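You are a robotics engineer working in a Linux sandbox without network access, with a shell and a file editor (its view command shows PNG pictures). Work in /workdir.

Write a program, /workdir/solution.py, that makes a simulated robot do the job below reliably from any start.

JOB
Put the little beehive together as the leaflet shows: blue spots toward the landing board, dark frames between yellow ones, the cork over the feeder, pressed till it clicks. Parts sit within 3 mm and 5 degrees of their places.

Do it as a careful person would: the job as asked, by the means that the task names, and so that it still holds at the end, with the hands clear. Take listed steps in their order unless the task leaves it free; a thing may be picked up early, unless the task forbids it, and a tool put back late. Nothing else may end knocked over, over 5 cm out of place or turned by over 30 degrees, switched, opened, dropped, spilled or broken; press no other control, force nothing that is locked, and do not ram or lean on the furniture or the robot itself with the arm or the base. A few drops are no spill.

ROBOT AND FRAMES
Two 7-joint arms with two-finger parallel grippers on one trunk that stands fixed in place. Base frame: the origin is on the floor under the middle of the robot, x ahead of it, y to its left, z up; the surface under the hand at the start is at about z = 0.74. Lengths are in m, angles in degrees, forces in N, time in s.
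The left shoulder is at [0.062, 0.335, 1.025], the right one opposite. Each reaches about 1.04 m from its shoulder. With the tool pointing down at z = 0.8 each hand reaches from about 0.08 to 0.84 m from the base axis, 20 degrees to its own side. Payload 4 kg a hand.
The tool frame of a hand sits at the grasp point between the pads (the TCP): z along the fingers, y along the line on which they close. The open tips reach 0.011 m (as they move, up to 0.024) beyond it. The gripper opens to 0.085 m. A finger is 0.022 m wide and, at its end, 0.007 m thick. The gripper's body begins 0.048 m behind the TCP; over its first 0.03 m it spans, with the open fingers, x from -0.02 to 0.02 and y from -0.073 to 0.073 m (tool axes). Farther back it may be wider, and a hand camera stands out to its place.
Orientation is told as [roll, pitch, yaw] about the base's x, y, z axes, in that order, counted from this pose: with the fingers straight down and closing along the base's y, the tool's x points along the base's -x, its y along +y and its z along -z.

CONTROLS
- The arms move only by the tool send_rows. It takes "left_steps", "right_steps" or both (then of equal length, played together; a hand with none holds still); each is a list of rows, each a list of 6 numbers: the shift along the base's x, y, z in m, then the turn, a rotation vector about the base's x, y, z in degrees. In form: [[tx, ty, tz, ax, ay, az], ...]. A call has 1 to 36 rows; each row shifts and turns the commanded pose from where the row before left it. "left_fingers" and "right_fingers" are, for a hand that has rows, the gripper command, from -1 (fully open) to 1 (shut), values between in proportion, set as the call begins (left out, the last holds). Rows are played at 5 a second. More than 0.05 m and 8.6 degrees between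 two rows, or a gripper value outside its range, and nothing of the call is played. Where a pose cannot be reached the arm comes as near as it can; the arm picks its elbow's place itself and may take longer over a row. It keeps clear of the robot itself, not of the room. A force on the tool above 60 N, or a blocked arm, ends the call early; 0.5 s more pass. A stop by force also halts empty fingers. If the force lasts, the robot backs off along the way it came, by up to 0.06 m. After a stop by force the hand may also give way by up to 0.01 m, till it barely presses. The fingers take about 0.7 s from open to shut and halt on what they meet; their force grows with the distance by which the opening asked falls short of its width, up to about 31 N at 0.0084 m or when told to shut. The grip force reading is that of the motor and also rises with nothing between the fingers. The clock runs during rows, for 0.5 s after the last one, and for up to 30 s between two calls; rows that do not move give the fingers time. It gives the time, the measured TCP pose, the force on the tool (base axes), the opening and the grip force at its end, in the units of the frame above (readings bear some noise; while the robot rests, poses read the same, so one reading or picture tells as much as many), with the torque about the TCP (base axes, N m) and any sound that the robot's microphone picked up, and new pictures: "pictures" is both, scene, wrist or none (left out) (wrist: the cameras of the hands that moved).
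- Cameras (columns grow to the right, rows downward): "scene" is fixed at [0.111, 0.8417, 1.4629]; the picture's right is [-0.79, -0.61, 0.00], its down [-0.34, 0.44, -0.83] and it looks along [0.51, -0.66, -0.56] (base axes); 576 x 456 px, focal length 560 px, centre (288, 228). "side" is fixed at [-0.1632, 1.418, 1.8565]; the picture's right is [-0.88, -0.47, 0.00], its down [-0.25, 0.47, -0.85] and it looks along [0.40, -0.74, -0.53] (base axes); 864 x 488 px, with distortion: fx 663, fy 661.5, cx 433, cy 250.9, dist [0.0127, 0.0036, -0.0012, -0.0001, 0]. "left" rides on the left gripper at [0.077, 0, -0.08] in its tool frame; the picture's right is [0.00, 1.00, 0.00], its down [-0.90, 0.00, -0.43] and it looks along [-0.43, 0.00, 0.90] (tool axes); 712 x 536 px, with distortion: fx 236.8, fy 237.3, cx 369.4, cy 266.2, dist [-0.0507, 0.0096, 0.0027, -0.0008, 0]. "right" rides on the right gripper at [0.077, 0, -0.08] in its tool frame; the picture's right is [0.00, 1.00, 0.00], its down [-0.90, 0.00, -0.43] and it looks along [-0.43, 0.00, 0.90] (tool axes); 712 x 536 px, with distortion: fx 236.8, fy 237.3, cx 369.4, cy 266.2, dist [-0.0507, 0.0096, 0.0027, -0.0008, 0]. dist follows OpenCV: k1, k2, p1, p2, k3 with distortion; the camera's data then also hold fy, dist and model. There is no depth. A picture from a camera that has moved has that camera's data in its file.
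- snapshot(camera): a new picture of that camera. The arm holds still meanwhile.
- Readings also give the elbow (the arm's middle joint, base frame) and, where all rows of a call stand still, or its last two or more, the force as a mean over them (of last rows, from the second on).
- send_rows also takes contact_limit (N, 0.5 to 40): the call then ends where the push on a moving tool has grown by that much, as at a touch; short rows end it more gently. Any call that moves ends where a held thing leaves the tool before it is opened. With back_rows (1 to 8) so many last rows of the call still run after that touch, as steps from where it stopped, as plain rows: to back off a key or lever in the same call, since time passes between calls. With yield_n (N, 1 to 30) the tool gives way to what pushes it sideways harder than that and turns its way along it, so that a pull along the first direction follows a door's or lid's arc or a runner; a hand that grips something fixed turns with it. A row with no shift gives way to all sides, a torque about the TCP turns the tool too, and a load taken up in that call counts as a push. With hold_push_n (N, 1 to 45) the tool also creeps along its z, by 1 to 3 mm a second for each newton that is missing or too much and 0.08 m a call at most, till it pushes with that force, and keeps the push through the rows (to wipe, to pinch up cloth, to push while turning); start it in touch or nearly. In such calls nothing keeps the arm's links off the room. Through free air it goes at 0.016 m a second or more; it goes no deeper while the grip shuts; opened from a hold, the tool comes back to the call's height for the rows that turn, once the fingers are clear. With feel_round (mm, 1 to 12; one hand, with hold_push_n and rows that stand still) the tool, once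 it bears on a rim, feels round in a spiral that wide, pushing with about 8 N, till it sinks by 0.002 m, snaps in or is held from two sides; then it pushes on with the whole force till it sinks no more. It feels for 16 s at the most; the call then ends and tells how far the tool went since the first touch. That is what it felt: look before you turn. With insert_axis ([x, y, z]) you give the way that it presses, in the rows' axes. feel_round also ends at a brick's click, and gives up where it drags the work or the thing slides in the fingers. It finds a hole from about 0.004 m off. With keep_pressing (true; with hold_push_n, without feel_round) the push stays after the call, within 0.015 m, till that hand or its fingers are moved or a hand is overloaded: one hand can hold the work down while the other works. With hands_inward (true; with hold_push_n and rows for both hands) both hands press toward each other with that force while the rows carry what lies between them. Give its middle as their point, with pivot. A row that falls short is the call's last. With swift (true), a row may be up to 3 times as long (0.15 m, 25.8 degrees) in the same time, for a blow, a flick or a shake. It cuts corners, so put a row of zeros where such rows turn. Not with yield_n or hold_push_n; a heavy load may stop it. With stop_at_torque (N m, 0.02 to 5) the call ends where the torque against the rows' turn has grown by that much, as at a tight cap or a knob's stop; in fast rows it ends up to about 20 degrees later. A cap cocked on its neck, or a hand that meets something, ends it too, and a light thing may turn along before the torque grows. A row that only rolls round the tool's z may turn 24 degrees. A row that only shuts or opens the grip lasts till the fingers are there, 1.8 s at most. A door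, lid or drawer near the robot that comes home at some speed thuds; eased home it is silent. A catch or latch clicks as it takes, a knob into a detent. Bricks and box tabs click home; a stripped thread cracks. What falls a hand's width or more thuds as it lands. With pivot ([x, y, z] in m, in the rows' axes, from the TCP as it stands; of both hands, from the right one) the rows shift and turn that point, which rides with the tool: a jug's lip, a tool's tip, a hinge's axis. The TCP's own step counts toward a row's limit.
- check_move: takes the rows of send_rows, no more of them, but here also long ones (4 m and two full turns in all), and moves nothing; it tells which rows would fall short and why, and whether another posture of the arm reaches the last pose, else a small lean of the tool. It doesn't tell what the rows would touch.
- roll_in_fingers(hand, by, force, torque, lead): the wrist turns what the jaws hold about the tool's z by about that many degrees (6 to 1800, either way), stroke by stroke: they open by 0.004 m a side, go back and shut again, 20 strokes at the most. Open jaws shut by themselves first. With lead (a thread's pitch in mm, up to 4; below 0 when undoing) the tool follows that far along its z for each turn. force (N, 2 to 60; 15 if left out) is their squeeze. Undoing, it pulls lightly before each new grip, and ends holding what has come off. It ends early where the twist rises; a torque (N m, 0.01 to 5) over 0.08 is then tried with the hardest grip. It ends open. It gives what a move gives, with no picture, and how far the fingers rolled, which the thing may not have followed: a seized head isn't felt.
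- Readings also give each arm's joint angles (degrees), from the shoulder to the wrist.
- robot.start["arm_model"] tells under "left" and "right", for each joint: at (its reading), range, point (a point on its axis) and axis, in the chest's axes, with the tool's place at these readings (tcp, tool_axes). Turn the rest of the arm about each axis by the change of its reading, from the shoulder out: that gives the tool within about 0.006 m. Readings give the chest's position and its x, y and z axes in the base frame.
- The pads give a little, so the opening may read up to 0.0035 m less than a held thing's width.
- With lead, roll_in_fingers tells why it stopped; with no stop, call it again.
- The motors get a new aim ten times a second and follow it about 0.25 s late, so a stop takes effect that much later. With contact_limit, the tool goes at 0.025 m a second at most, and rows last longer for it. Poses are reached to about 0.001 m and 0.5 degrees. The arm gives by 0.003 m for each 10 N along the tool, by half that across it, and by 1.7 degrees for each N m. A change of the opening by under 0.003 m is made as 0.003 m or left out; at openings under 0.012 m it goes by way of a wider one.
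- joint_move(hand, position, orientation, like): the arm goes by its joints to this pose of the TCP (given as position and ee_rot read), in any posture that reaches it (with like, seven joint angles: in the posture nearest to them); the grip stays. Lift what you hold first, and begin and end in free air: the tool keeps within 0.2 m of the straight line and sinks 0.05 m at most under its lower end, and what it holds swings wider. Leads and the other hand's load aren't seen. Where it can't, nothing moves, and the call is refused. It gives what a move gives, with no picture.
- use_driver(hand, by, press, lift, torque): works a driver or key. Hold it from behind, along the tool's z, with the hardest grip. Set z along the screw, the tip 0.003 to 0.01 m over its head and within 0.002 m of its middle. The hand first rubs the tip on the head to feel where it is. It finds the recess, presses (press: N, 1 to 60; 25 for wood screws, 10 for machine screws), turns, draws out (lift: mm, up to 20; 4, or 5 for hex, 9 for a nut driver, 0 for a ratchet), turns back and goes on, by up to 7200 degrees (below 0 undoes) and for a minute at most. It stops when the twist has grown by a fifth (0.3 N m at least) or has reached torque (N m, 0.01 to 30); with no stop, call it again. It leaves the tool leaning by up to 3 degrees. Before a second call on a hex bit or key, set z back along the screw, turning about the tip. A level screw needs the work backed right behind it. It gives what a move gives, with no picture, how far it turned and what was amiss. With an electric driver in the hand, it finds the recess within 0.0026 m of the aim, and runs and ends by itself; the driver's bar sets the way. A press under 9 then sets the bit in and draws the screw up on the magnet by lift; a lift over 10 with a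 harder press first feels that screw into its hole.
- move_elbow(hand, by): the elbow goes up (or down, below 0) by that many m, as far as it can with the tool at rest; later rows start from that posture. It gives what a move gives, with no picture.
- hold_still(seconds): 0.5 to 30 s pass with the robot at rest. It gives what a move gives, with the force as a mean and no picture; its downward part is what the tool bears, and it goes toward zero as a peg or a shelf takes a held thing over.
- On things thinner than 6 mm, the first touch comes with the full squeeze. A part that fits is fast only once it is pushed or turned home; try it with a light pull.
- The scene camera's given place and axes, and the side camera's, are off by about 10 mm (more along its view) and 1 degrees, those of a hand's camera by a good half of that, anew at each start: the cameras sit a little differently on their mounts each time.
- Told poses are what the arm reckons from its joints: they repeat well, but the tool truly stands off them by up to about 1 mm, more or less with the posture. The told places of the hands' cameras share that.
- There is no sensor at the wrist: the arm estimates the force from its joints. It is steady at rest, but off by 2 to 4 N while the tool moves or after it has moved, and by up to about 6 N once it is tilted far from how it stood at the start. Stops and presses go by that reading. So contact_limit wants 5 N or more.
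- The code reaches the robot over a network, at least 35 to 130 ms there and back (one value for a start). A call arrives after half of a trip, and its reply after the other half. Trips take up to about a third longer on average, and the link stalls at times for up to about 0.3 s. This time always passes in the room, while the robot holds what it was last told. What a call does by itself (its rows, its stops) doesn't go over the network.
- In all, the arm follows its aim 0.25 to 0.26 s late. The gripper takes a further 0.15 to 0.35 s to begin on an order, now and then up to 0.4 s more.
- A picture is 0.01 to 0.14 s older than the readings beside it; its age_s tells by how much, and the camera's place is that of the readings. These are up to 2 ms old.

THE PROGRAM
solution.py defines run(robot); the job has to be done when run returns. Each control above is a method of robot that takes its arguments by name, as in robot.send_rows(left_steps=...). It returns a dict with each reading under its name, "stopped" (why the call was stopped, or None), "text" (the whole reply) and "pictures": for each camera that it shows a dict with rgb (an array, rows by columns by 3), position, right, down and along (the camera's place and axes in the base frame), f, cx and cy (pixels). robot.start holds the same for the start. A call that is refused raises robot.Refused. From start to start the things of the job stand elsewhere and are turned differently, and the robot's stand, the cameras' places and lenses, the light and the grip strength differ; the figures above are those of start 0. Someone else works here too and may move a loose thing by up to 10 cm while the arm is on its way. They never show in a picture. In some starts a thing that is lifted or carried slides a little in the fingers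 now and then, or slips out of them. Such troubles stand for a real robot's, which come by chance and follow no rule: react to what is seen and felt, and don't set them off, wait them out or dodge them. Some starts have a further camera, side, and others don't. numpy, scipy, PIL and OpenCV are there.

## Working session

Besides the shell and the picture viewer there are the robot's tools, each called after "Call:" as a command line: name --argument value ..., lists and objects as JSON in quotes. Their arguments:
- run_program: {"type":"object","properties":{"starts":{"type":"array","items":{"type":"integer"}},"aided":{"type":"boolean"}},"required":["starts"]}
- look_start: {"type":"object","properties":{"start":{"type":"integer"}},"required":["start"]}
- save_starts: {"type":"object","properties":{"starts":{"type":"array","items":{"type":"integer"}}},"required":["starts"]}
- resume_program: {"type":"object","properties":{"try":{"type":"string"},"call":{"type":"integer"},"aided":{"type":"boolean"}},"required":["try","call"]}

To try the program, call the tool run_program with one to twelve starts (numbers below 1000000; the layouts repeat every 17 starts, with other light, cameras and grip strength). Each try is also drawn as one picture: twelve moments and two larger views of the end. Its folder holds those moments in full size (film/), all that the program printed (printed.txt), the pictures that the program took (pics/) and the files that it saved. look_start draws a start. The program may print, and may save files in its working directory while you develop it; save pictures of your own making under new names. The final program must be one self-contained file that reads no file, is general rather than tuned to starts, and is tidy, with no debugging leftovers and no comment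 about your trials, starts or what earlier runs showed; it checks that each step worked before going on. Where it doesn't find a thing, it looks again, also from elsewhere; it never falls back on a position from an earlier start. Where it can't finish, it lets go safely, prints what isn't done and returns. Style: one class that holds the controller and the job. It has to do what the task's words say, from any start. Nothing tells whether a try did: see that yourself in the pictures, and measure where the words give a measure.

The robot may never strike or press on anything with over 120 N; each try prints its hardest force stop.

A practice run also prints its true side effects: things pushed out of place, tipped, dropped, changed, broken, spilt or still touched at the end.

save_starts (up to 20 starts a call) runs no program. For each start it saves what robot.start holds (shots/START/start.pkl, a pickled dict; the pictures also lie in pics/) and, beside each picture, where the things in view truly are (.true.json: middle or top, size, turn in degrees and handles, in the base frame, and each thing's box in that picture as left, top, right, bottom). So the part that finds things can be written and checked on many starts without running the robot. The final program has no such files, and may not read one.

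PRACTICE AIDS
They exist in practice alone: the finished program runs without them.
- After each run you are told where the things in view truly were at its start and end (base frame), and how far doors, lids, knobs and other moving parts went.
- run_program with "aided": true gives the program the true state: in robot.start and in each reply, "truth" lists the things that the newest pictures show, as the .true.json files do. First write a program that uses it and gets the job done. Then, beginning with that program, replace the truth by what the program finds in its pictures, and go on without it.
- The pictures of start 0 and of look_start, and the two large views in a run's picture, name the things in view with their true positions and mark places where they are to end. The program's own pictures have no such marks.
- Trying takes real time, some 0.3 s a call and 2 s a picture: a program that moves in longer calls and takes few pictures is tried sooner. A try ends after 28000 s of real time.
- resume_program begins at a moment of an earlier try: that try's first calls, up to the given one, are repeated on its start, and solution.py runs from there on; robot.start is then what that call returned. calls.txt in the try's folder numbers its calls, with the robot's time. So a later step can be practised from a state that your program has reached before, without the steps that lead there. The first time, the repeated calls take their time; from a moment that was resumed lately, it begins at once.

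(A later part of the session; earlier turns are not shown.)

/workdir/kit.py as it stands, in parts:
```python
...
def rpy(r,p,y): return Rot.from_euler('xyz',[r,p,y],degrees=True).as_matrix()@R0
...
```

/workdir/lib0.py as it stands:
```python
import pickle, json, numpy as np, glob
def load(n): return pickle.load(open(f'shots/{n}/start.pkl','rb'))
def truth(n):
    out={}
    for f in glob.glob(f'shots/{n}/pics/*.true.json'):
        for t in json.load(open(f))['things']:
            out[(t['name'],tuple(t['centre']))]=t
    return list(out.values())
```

```bash
cd /workdir; cat > sheet.py <<'E'
import pickle,cv2,numpy as np,sys
def sheet(run,names,out='pics/sheet.png',cols=2,scale=1.3,crop=(0,380,60,660),gain=1.0):
    ims=[]
    for n in names:
        im=pickle.load(open(f'{run}/{n}.pkl','rb'))['rgb'][crop[0]:crop[1],crop[2]:crop[3]][::-1,::-1,::-1]
        im=(255*(im/255.)**(1/gain)).astype(np.uint8)
        im=cv2.resize(im,None,fx=scale,fy=scale,interpolation=cv2.INTER_CUBIC)
        cv2.putText(im,n,(5,20),0,0.7,(0,255,255),2); ims.append(im)
    while len(ims)%cols: ims.append(ims[0]*0)
    cv2.imwrite(out,np.vstack([np.hstack(ims[i:i+cols]) for i in range(0,len(ims),cols)]))
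if __name__=='__main__': sheet(sys.argv[1],sys.argv[3:],sys.argv[2],gain=1.3)
E
python3 sheet.py runs/004_start7 pics/s1.png fl_top fl_slot fl_slot2 fl_90 fl_180 fl_270; python3 sheet.py runs/004_start7 pics/s2.png bo_top bo_90 bo_180 bo_270 bo_top3 bo_0; python3 sheet.py runs/004_start7 pics/s3.png sl_top sl_90 sl_180 ra_top ra_0 ra_90
```

```text
(no output)
```

View /workdir/pics/s1.png

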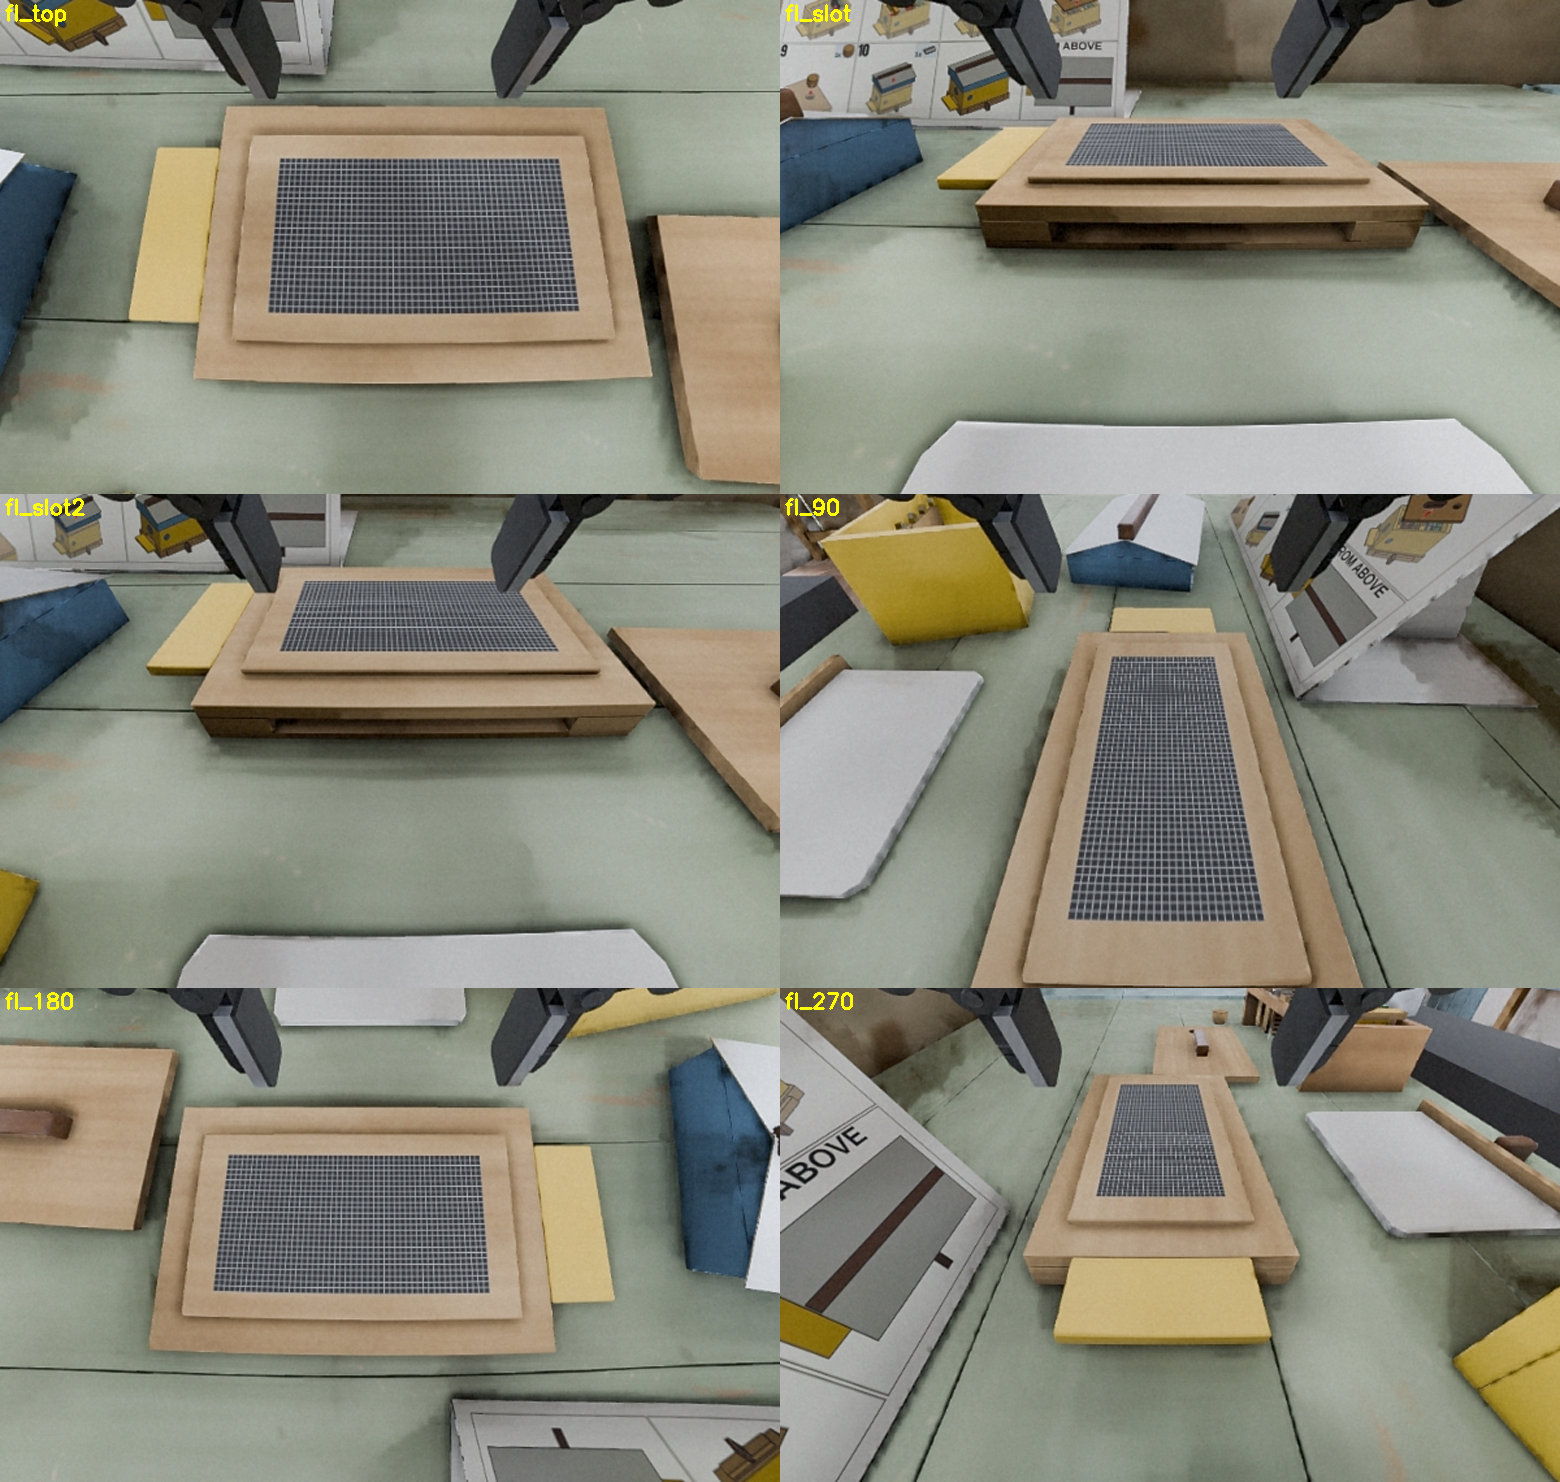

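View /workdir/pics/s2.png

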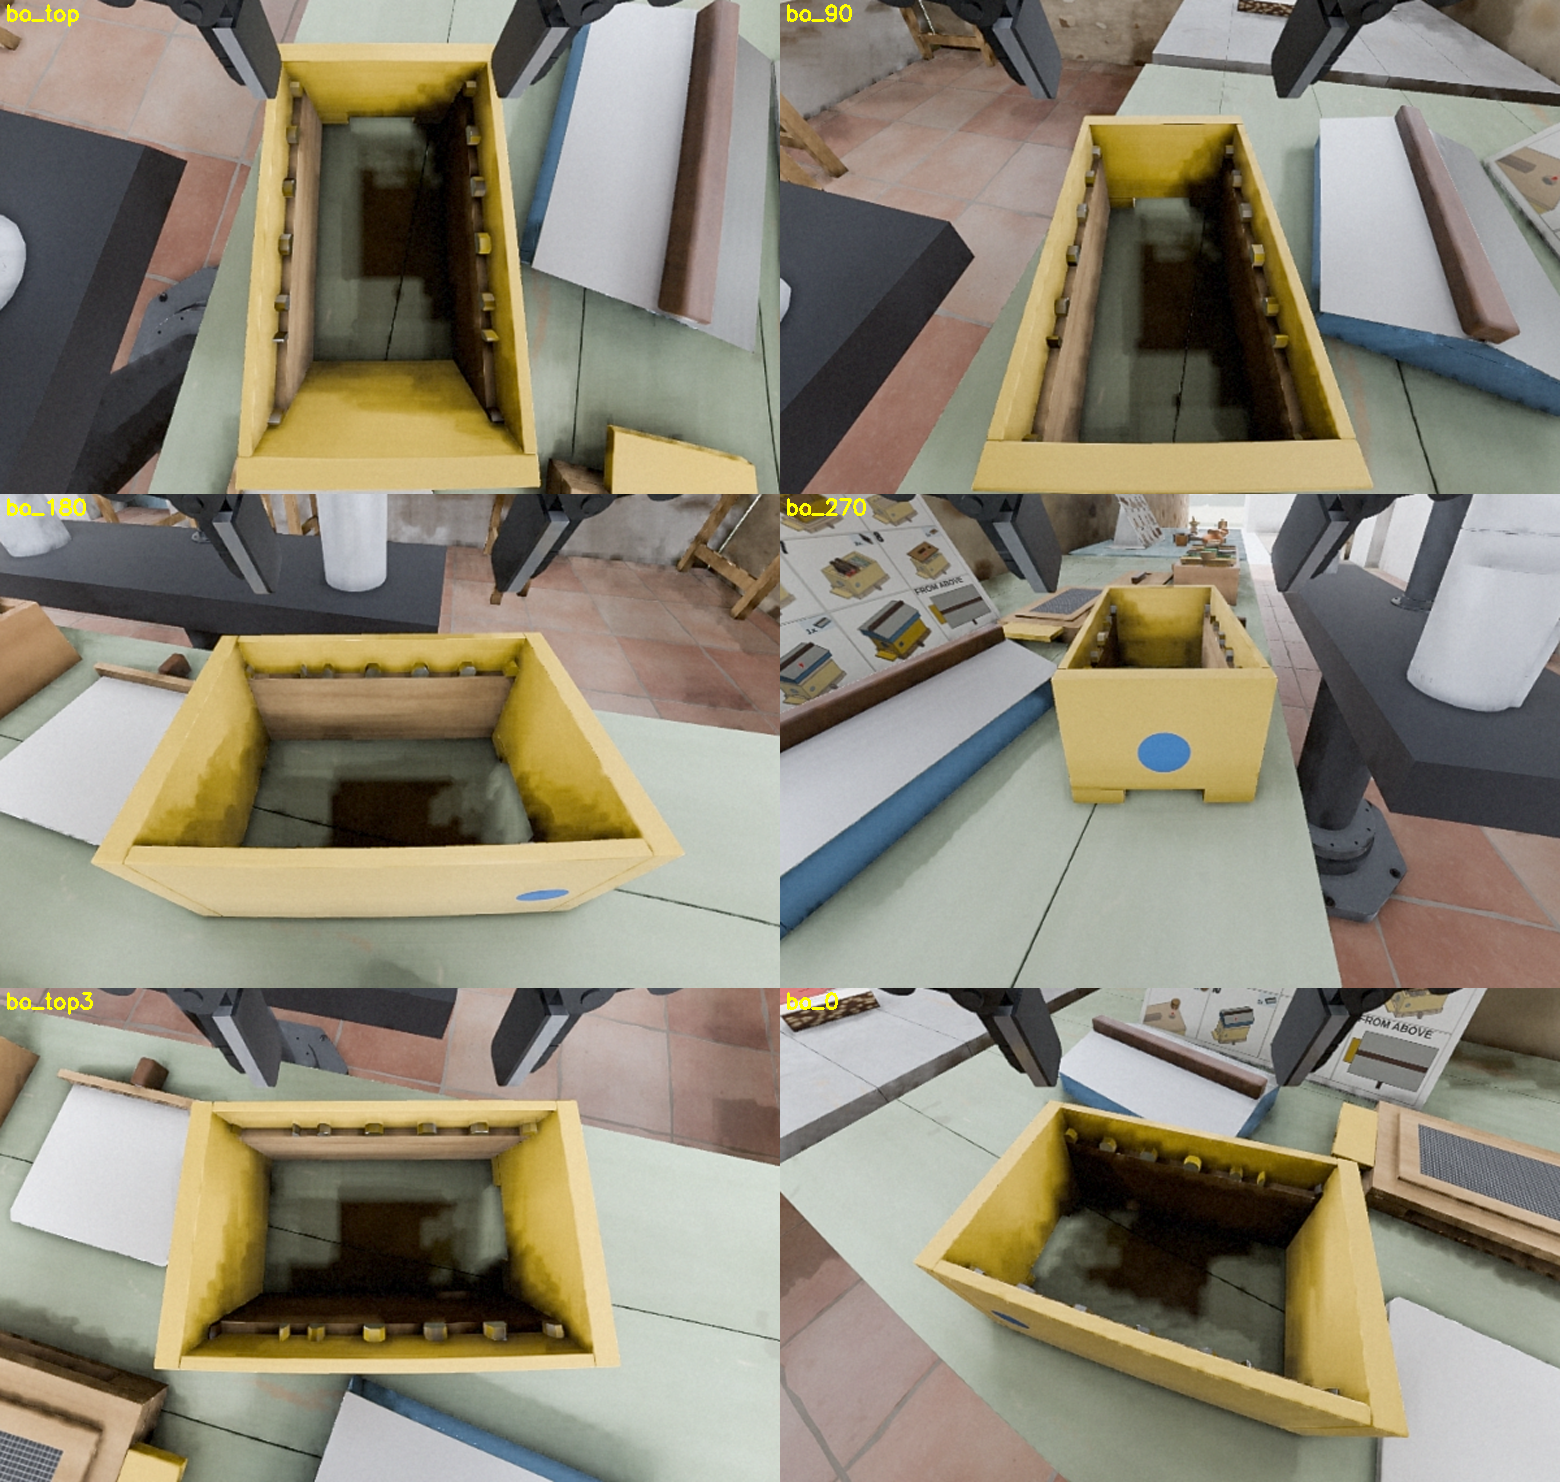

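View /workdir/pics/s3.png

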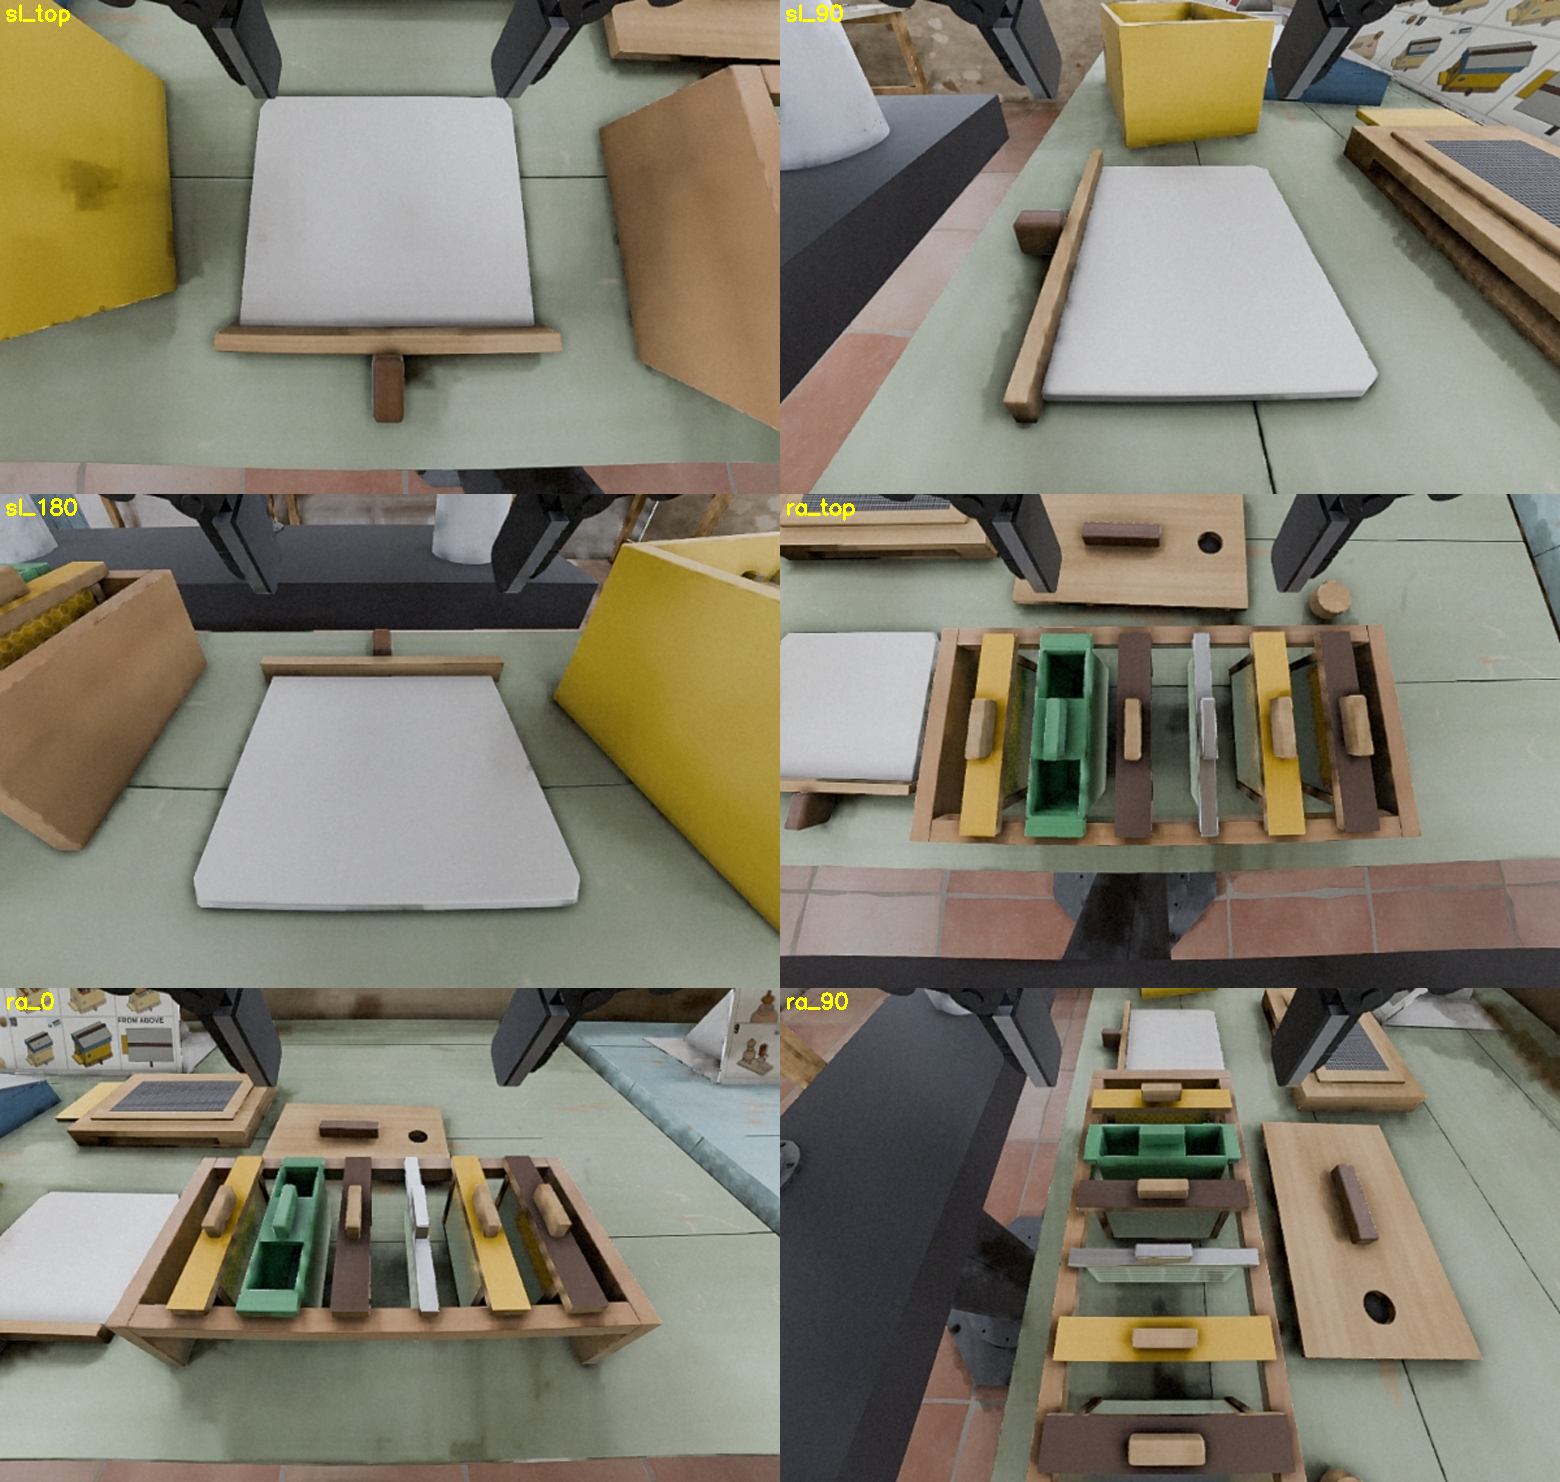

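```bash
cd /workdir; python3 sheet.py runs/004_start7 pics/s1.png co_top co_270 ck_0 ck_270 ro_top ro_90 ro_270 ro_0
```

```text
(no output)
```

View /workdir/pics/s1.png

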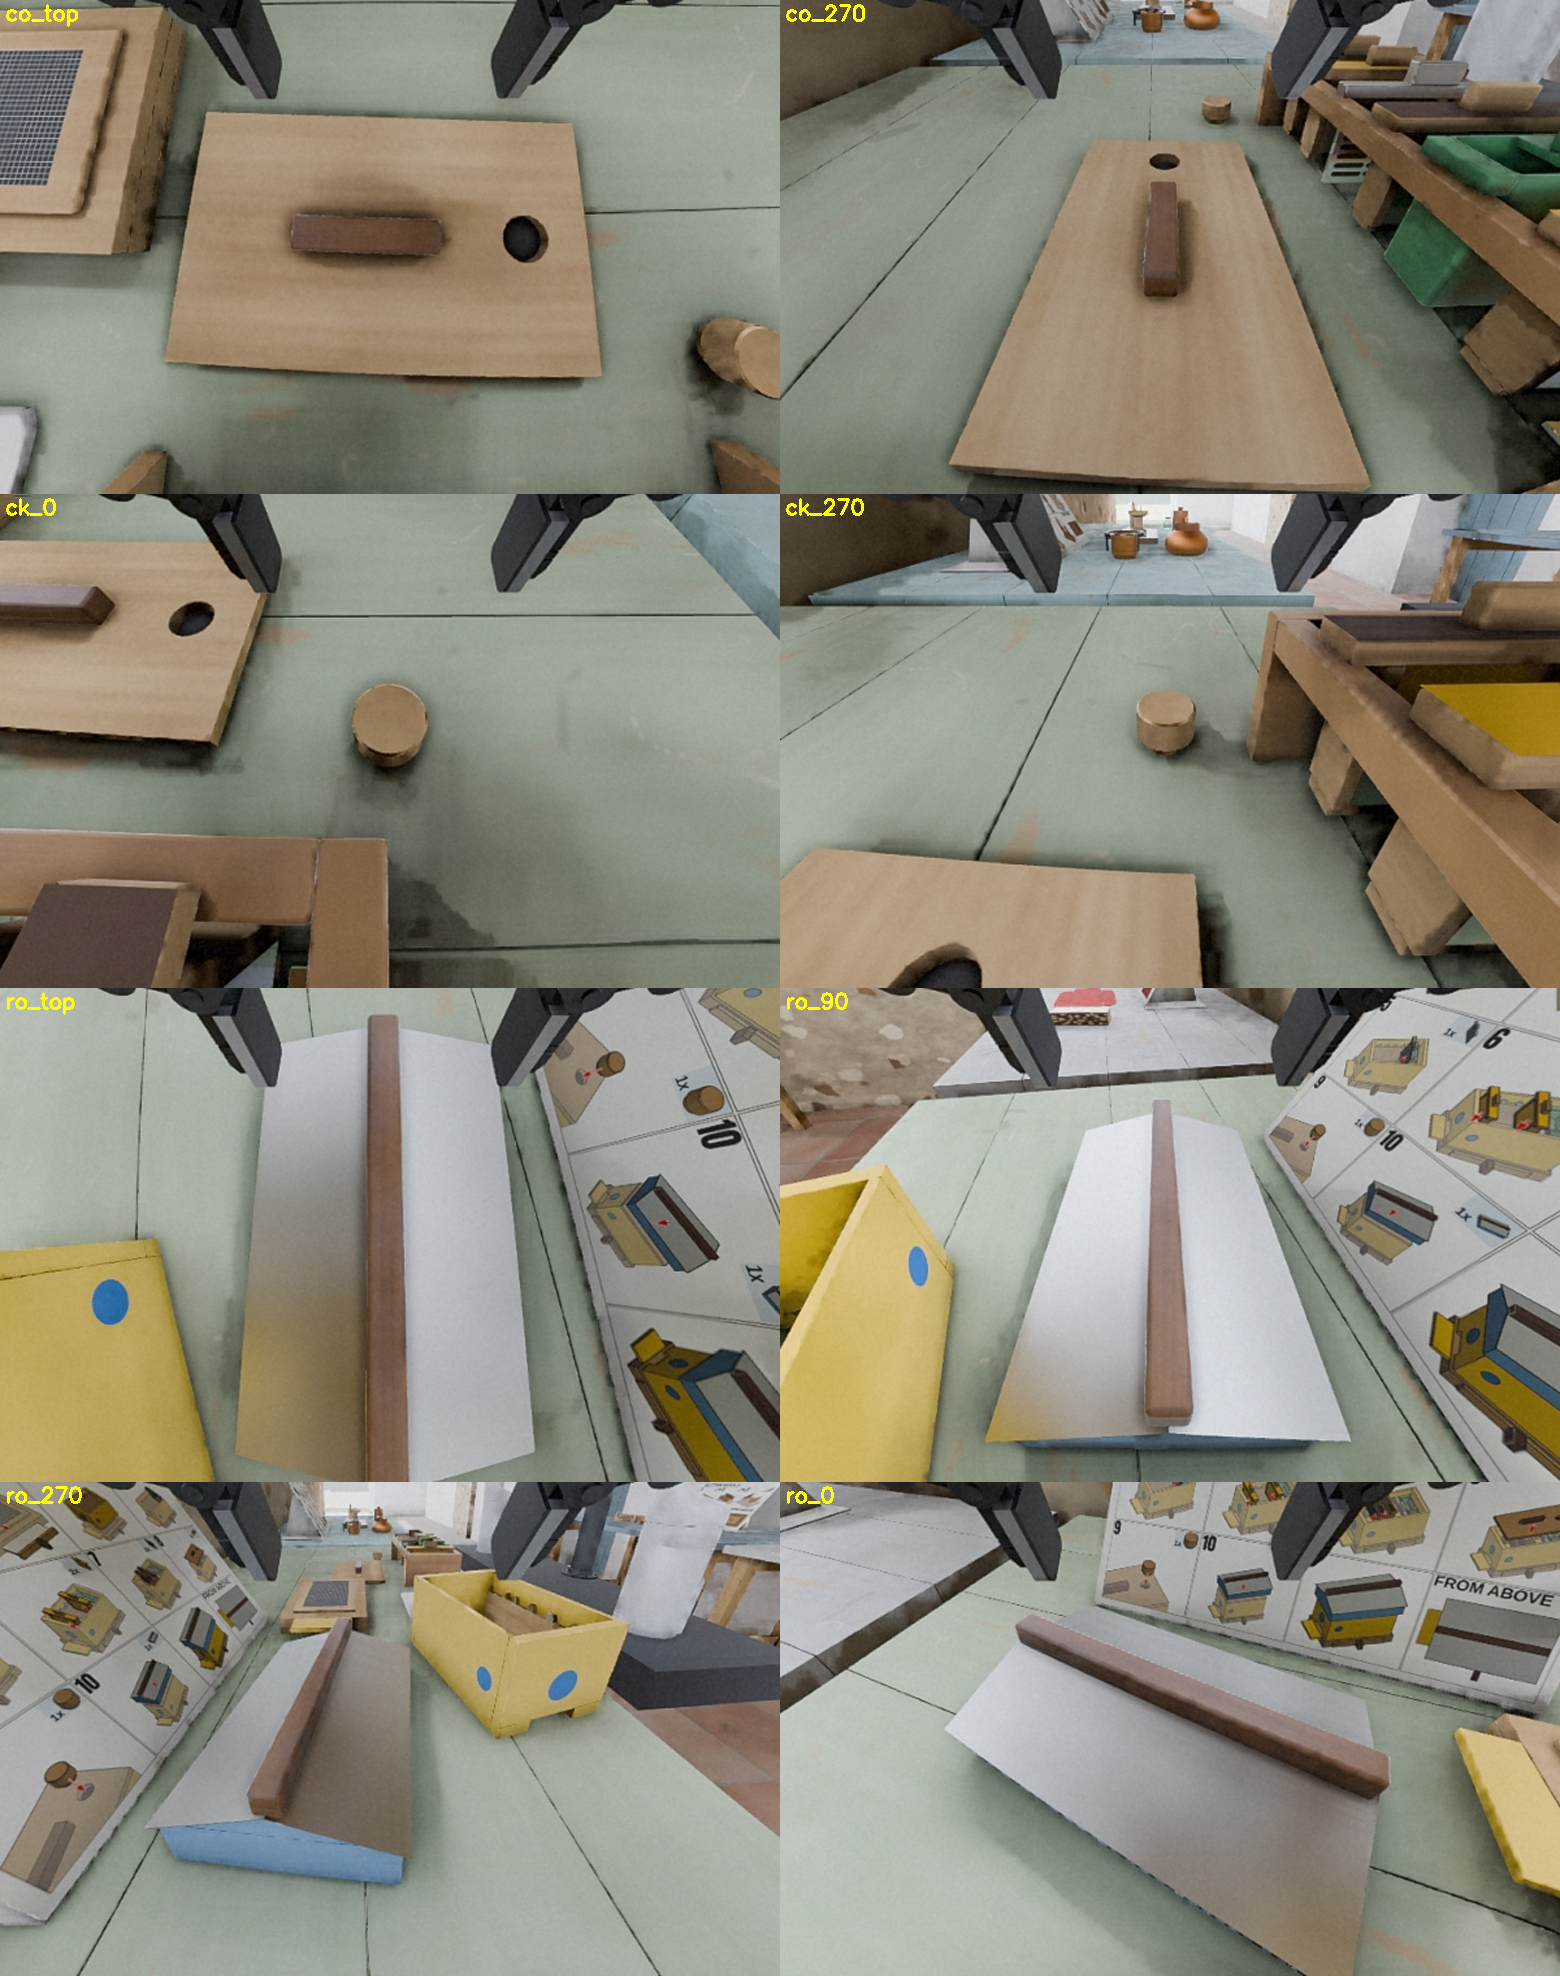

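```bash
cd /workdir; python3 -c "
from lib0 import *
from kit import *
np.set_printoptions(precision=4,suppress=True,linewidth=200)
for n in range(0,17,2):
    s=load(n)
    for h in ('left','right'):
        p=s['pictures'][h]; R=rpy(*s[h+'_ee_rot'])
        print(n,h,R.T@(p['position']-s[h+'_position']),R.T@p['along'],R.T@p['right'],p['rgb'].shape,p['f'],p['fy'],p['cx'],p['cy'],p['dist'])
import cv2
ims=[cv2.resize(load(n)['pictures'][h]['rgb'],None,fx=.6,fy=.6,interpolation=cv2.INTER_AREA) for n in range(1,17,2) for h in ('right','left')]
cv2.imwrite('pics/s1.png',np.vstack([np.hstack(ims[4*i:4*i+4]) for i in range(4)])[...,::-1])
"
```

```text
0 left [ 0.076  -0.0006 -0.0795] [-0.4293 -0.0005  0.9032] [-0.0011  1.      0.    ] (536, 712, 3) 236.8 237.3 369.4 266.2 [-0.0507  0.0096  0.0027 -0.0008  0.    ]
0 right [ 0.0771  0.001  -0.08  ] [-0.4298 -0.0018  0.903 ] [-0.0016  1.      0.0012] (536, 712, 3) 236.8 237.3 369.4 266.2 [-0.0507  0.0096  0.0027 -0.0008  0.    ]
2 left [ 0.0777  0.0002 -0.0795] [-0.4301  0.0002  0.9028] [-0.0004  1.     -0.0003] (536, 712, 3) 236.8 237.3 369.4 266.2 [-0.0507  0.0096  0.0027 -0.0008  0.    ]
2 right [ 0.0765 -0.0006 -0.0799] [-0.43    0.0005  0.9029] [-0.0005  1.     -0.0006] (536, 712, 3) 236.8 237.3 369.4 266.2 [-0.0507  0.0096  0.0027 -0.0008  0.    ]
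4 left [ 0.0761  0.0001 -0.0796] [-0.4294  0.0001  0.9032] [-0.0011  1.     -0.0006] (536, 712, 3) 236.8 237.3 369.4 266.2 [-0.0507  0.0096  0.0027 -0.0008  0.    ]
4 right [ 0.0775  0.0004 -0.0801] [-0.4283  0.0009  0.9036] [-0.0001  1.     -0.0009] (536, 712, 3) 236.8 237.3 369.4 266.2 [-0.0507  0.0096  0.0027 -0.0008  0.    ]
6 left [ 0.0764  0.0002 -0.0797] [-0.4298 -0.0003  0.9029] [-0.0002  1.      0.0003] (536, 712, 3) 236.8 237.3 369.4 266.2 [-0.0507  0.0096  0.0027 -0.0008  0.    ]
6 right [ 0.0776  0.0001 -0.08  ] [-0.4294 -0.      0.9031] [-0.0007  1.     -0.0002] (536, 712, 3) 236.8 237.3 369.4 266.2 [-0.0507  0.0096  0.0027 -0.0008  0.    ]
8 left [ 0.0762 -0.0001 -0.0795] [-0.4293 -0.0006  0.9032] [0.0003 1.     0.0008] (536, 712, 3) 236.8 237.3 369.4 266.2 [-0.0507  0.0096  0.0027 -0.0008  0.    ]
8 right [ 0.0776  0.0006 -0.0799] [-0.4286 -0.0004  0.9035] [0.0011 1.     0.001 ] (536, 712, 3) 236.8 237.3 369.4 266.2 [-0.0507  0.0096  0.0027 -0.0008  0.    ]
10 left [ 0.0774  0.0002 -0.0793] [-0.4299  0.0003  0.9029] [0.0006 1.     0.    ] (536, 712, 3) 236.8 237.3 369.4 266.2 [-0.0507  0.0096  0.0027 -0.0008  0.    ]
10 right [ 0.0769 -0.001  -0.0798] [-0.4302  0.0009  0.9028] [ 0.0007  1.     -0.0006] (536, 712, 3) 236.8 237.3 369.4 266.2 [-0.0507  0.0096  0.0027 -0.0008  0.    ]
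12 left [ 0.0777  0.0004 -0.0796] [-0.4306  0.0002  0.9025] [-0.0012  1.     -0.0007] (536, 712, 3) 236.8 237.3 369.4 266.2 [-0.0507  0.0096  0.0027 -0.0008  0.    ]
12 right [ 0.0768 -0.001  -0.0796] [-0.4305  0.0009  0.9026] [ 0.      1.     -0.0009] (536, 712, 3) 236.8 237.3 369.4 266.2 [-0.0507  0.0096  0.0027 -0.0008  0.    ]
14 left [ 0.0776  0.0003 -0.0795] [-0.4295  0.0014  0.9031] [ 0.0012  1.     -0.001 ] (536, 712, 3) 236.8 237.3 369.4 266.2 [-0.0507  0.0096  0.0027 -0.0008  0.    ]
14 right [ 0.0766 -0.0007 -0.0797] [-0.4298  0.0001  0.903 ] [-0.0001  1.     -0.0001] (536, 712, 3) 236.8 237.3 369.4 266.2 [-0.0507  0.0096  0.0027 -0.0008  0.    ]
16 left [ 0.0775 -0.001  -0.0793] [-0.4312 -0.0006  0.9023] [-0.0014  1.     -0.    ] (536, 712, 3) 236.8 237.3 369.4 266.2 [-0.0507  0.0096  0.0027 -0.0008  0.    ]
16 right [ 0.0761  0.0006 -0.0799] [-0.4315 -0.0003  0.9021] [-0.0016  1.     -0.0004] (536, 712, 3) 236.8 237.3 369.4 266.2 [-0.0507  0.0096  0.0027 -0.0008  0.    ]
```

View /workdir/pics/s1.png

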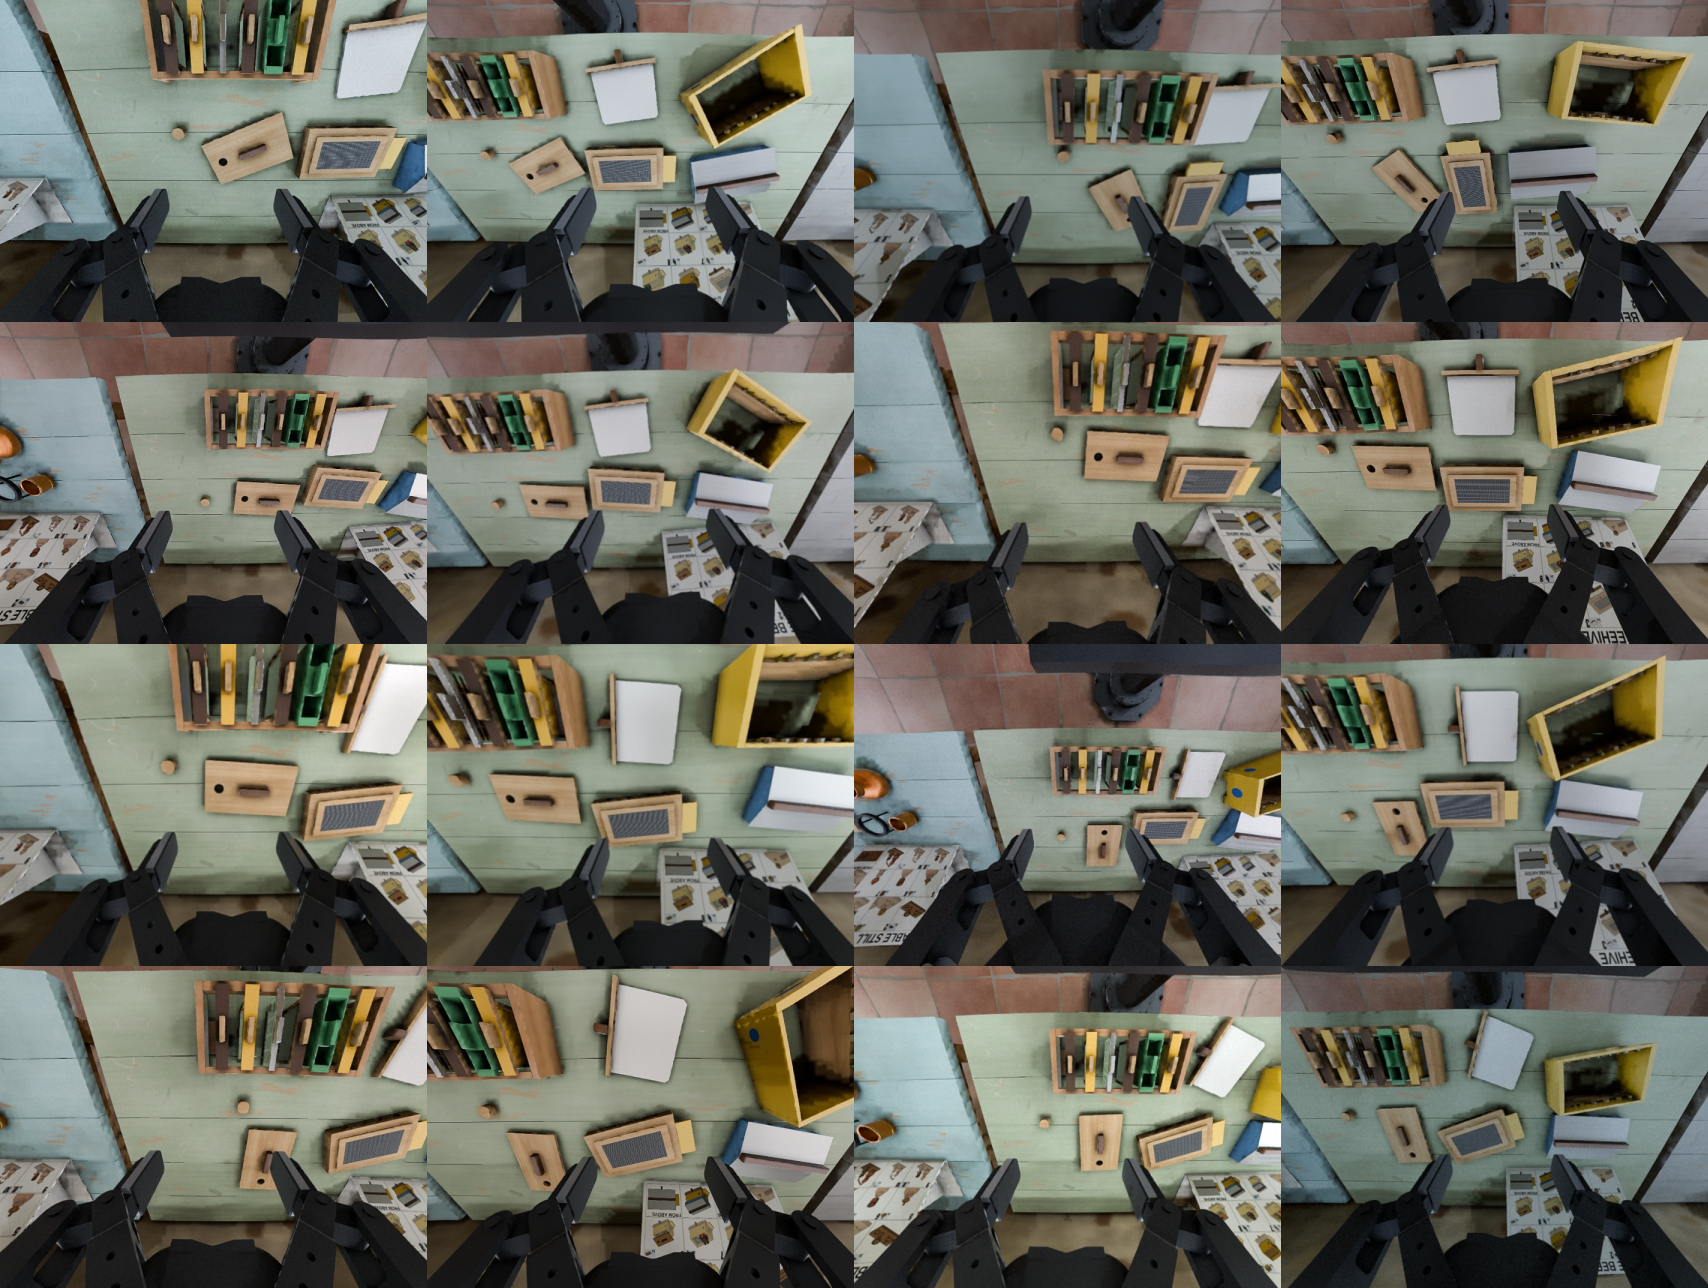

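```bash
cd /workdir; python3 -c "
import pickle,glob
from kit import *
np.set_printoptions(precision=4,suppress=True,linewidth=200)
for f in sorted(glob.glob('runs/004_start7/*.pkl')):
    p=pickle.load(open(f,'rb')); R=rpy(*p['rot'])
    print(f[16:-4].ljust(9),R.T@(p['position']-p['tcp']),R.T@p['along'],R.T@p['right'],p['age_s'],p['gap'])
"
```

```text
bo_0      [ 0.0768 -0.0009 -0.0795] [-0.43    0.001   0.9028] [-0.0002  1.0001 -0.0012] 0.038 0.0853
bo_180    [ 0.0778  0.0011 -0.08  ] [-0.4312 -0.001   0.9023] [-0.0001  1.      0.001 ] 0.032 0.0853
bo_270    [ 0.0764  0.0007 -0.0793] [-0.4297 -0.0008  0.9029] [0.0007 0.9999 0.0012] 0.047 0.0853
bo_90     [ 0.0779 -0.0005 -0.0798] [-0.4313  0.0005  0.9023] [-0.0006  1.     -0.0007] 0.03 0.0853
bo_top    [ 0.0778 -0.0006 -0.0795] [-0.4303  0.0011  0.9028] [ 0.0004  1.0001 -0.001 ] 0.035 0.0853
bo_top2   [ 0.0761  0.0006 -0.0794] [-0.4305 -0.0004  0.9025] [-0.0006  1.      0.0003] 0.039 0.0853
bo_top3   [ 0.0775  0.0008 -0.0795] [-0.4302 -0.0004  0.9028] [-0.0005  1.      0.0002] 0.038 0.0853
ck_0      [ 0.0764 -0.0008 -0.0796] [-0.4291  0.001   0.9033] [ 0.0001  1.     -0.0012] 0.03 0.0853
ck_270    [ 0.0766  0.0005 -0.0794] [-0.4294 -0.0001  0.9031] [0.0002 1.     0.0002] 0.039 0.0853
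co_270    [ 0.0765  0.0008 -0.0792] [-0.4298 -0.0005  0.9029] [0.0005 1.     0.0007] 0.023 0.0853
co_top    [ 0.0761 -0.0007 -0.0797] [-0.43   -0.0002  0.9029] [-0.0007  1.     -0.0001] 0.039 0.0853
fl_180    [ 0.0773  0.0007 -0.0795] [-0.4307 -0.0008  0.9024] [0.0001 1.     0.001 ] 0.031 0.0853
fl_270    [ 0.0765  0.0007 -0.0791] [-0.4305 -0.0002  0.9026] [0.0006 1.     0.0006] 0.031 0.0853
fl_90     [ 0.0775 -0.0005 -0.0801] [-0.4308 -0.      0.9025] [-0.0006  1.     -0.0003] 0.053 0.0853
fl_slot   [ 0.0767 -0.0005 -0.0791] [-0.4301 -0.0004  0.9027] [-0.0011  1.     -0.    ] 0.026 0.0853
fl_slot2  [ 0.0766 -0.0005 -0.0795] [-0.43   -0.      0.9028] [-0.0008  1.     -0.0003] 0.036 0.0853
fl_top    [ 0.0761 -0.0005 -0.0796] [-0.4298 -0.0003  0.903 ] [-0.001   1.     -0.0001] 0.021 0.0853
ra_0      [ 0.0763 -0.0007 -0.0793] [-0.4296  0.0001  0.9031] [0.0005 1.     0.0001] 0.033 0.0853
ra_180    [ 0.0778  0.0003 -0.0799] [-0.4312 -0.0001  0.9023] [0.0009 1.     0.0005] 0.047 0.0853
ra_270    [ 0.0765  0.0007 -0.0794] [-0.4292  0.0009  0.9033] [ 0.0011  1.     -0.0006] 0.03 0.0853
ra_90     [ 0.0776 -0.0006 -0.0797] [-0.4301 -0.0001  0.9028] [ 0.      1.     -0.0001] 0.043 0.0853
ra_top    [ 0.0762 -0.0007 -0.0796] [-0.4299  0.0005  0.9029] [-0.0002  1.     -0.0006] 0.048 0.0853
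ro_0      [ 0.077  -0.0012 -0.0793] [-0.4305  0.0012  0.9026] [-0.0002  1.0001 -0.0013] 0.022 0.0853
ro_270    [ 0.0768  0.001  -0.0794] [-0.4296 -0.0009  0.9031] [0.0008 1.     0.0012] 0.053 0.0853
ro_90     [ 0.0775 -0.0008 -0.0799] [-0.4296 -0.0005  0.9031] [-0.0009  1.      0.0002] 0.05 0.0853
ro_top    [ 0.0775 -0.0005 -0.0796] [-0.4302  0.0009  0.9028] [ 0.0003  1.     -0.0009] 0.034 0.0853
sl_180    [ 0.0776  0.0008 -0.08  ] [-0.4311  0.0005  0.9022] [ 0.0007  1.     -0.0002] 0.049 0.0853
sl_90     [ 0.0777 -0.0006 -0.08  ] [-0.4303  0.0004  0.9026] [-0.001   1.     -0.0009] 0.026 0.0853
sl_top    [ 0.0762 -0.0009 -0.08  ] [-0.4299  0.0003  0.9028] [-0.0007  1.     -0.0007] 0.052 0.0853
```

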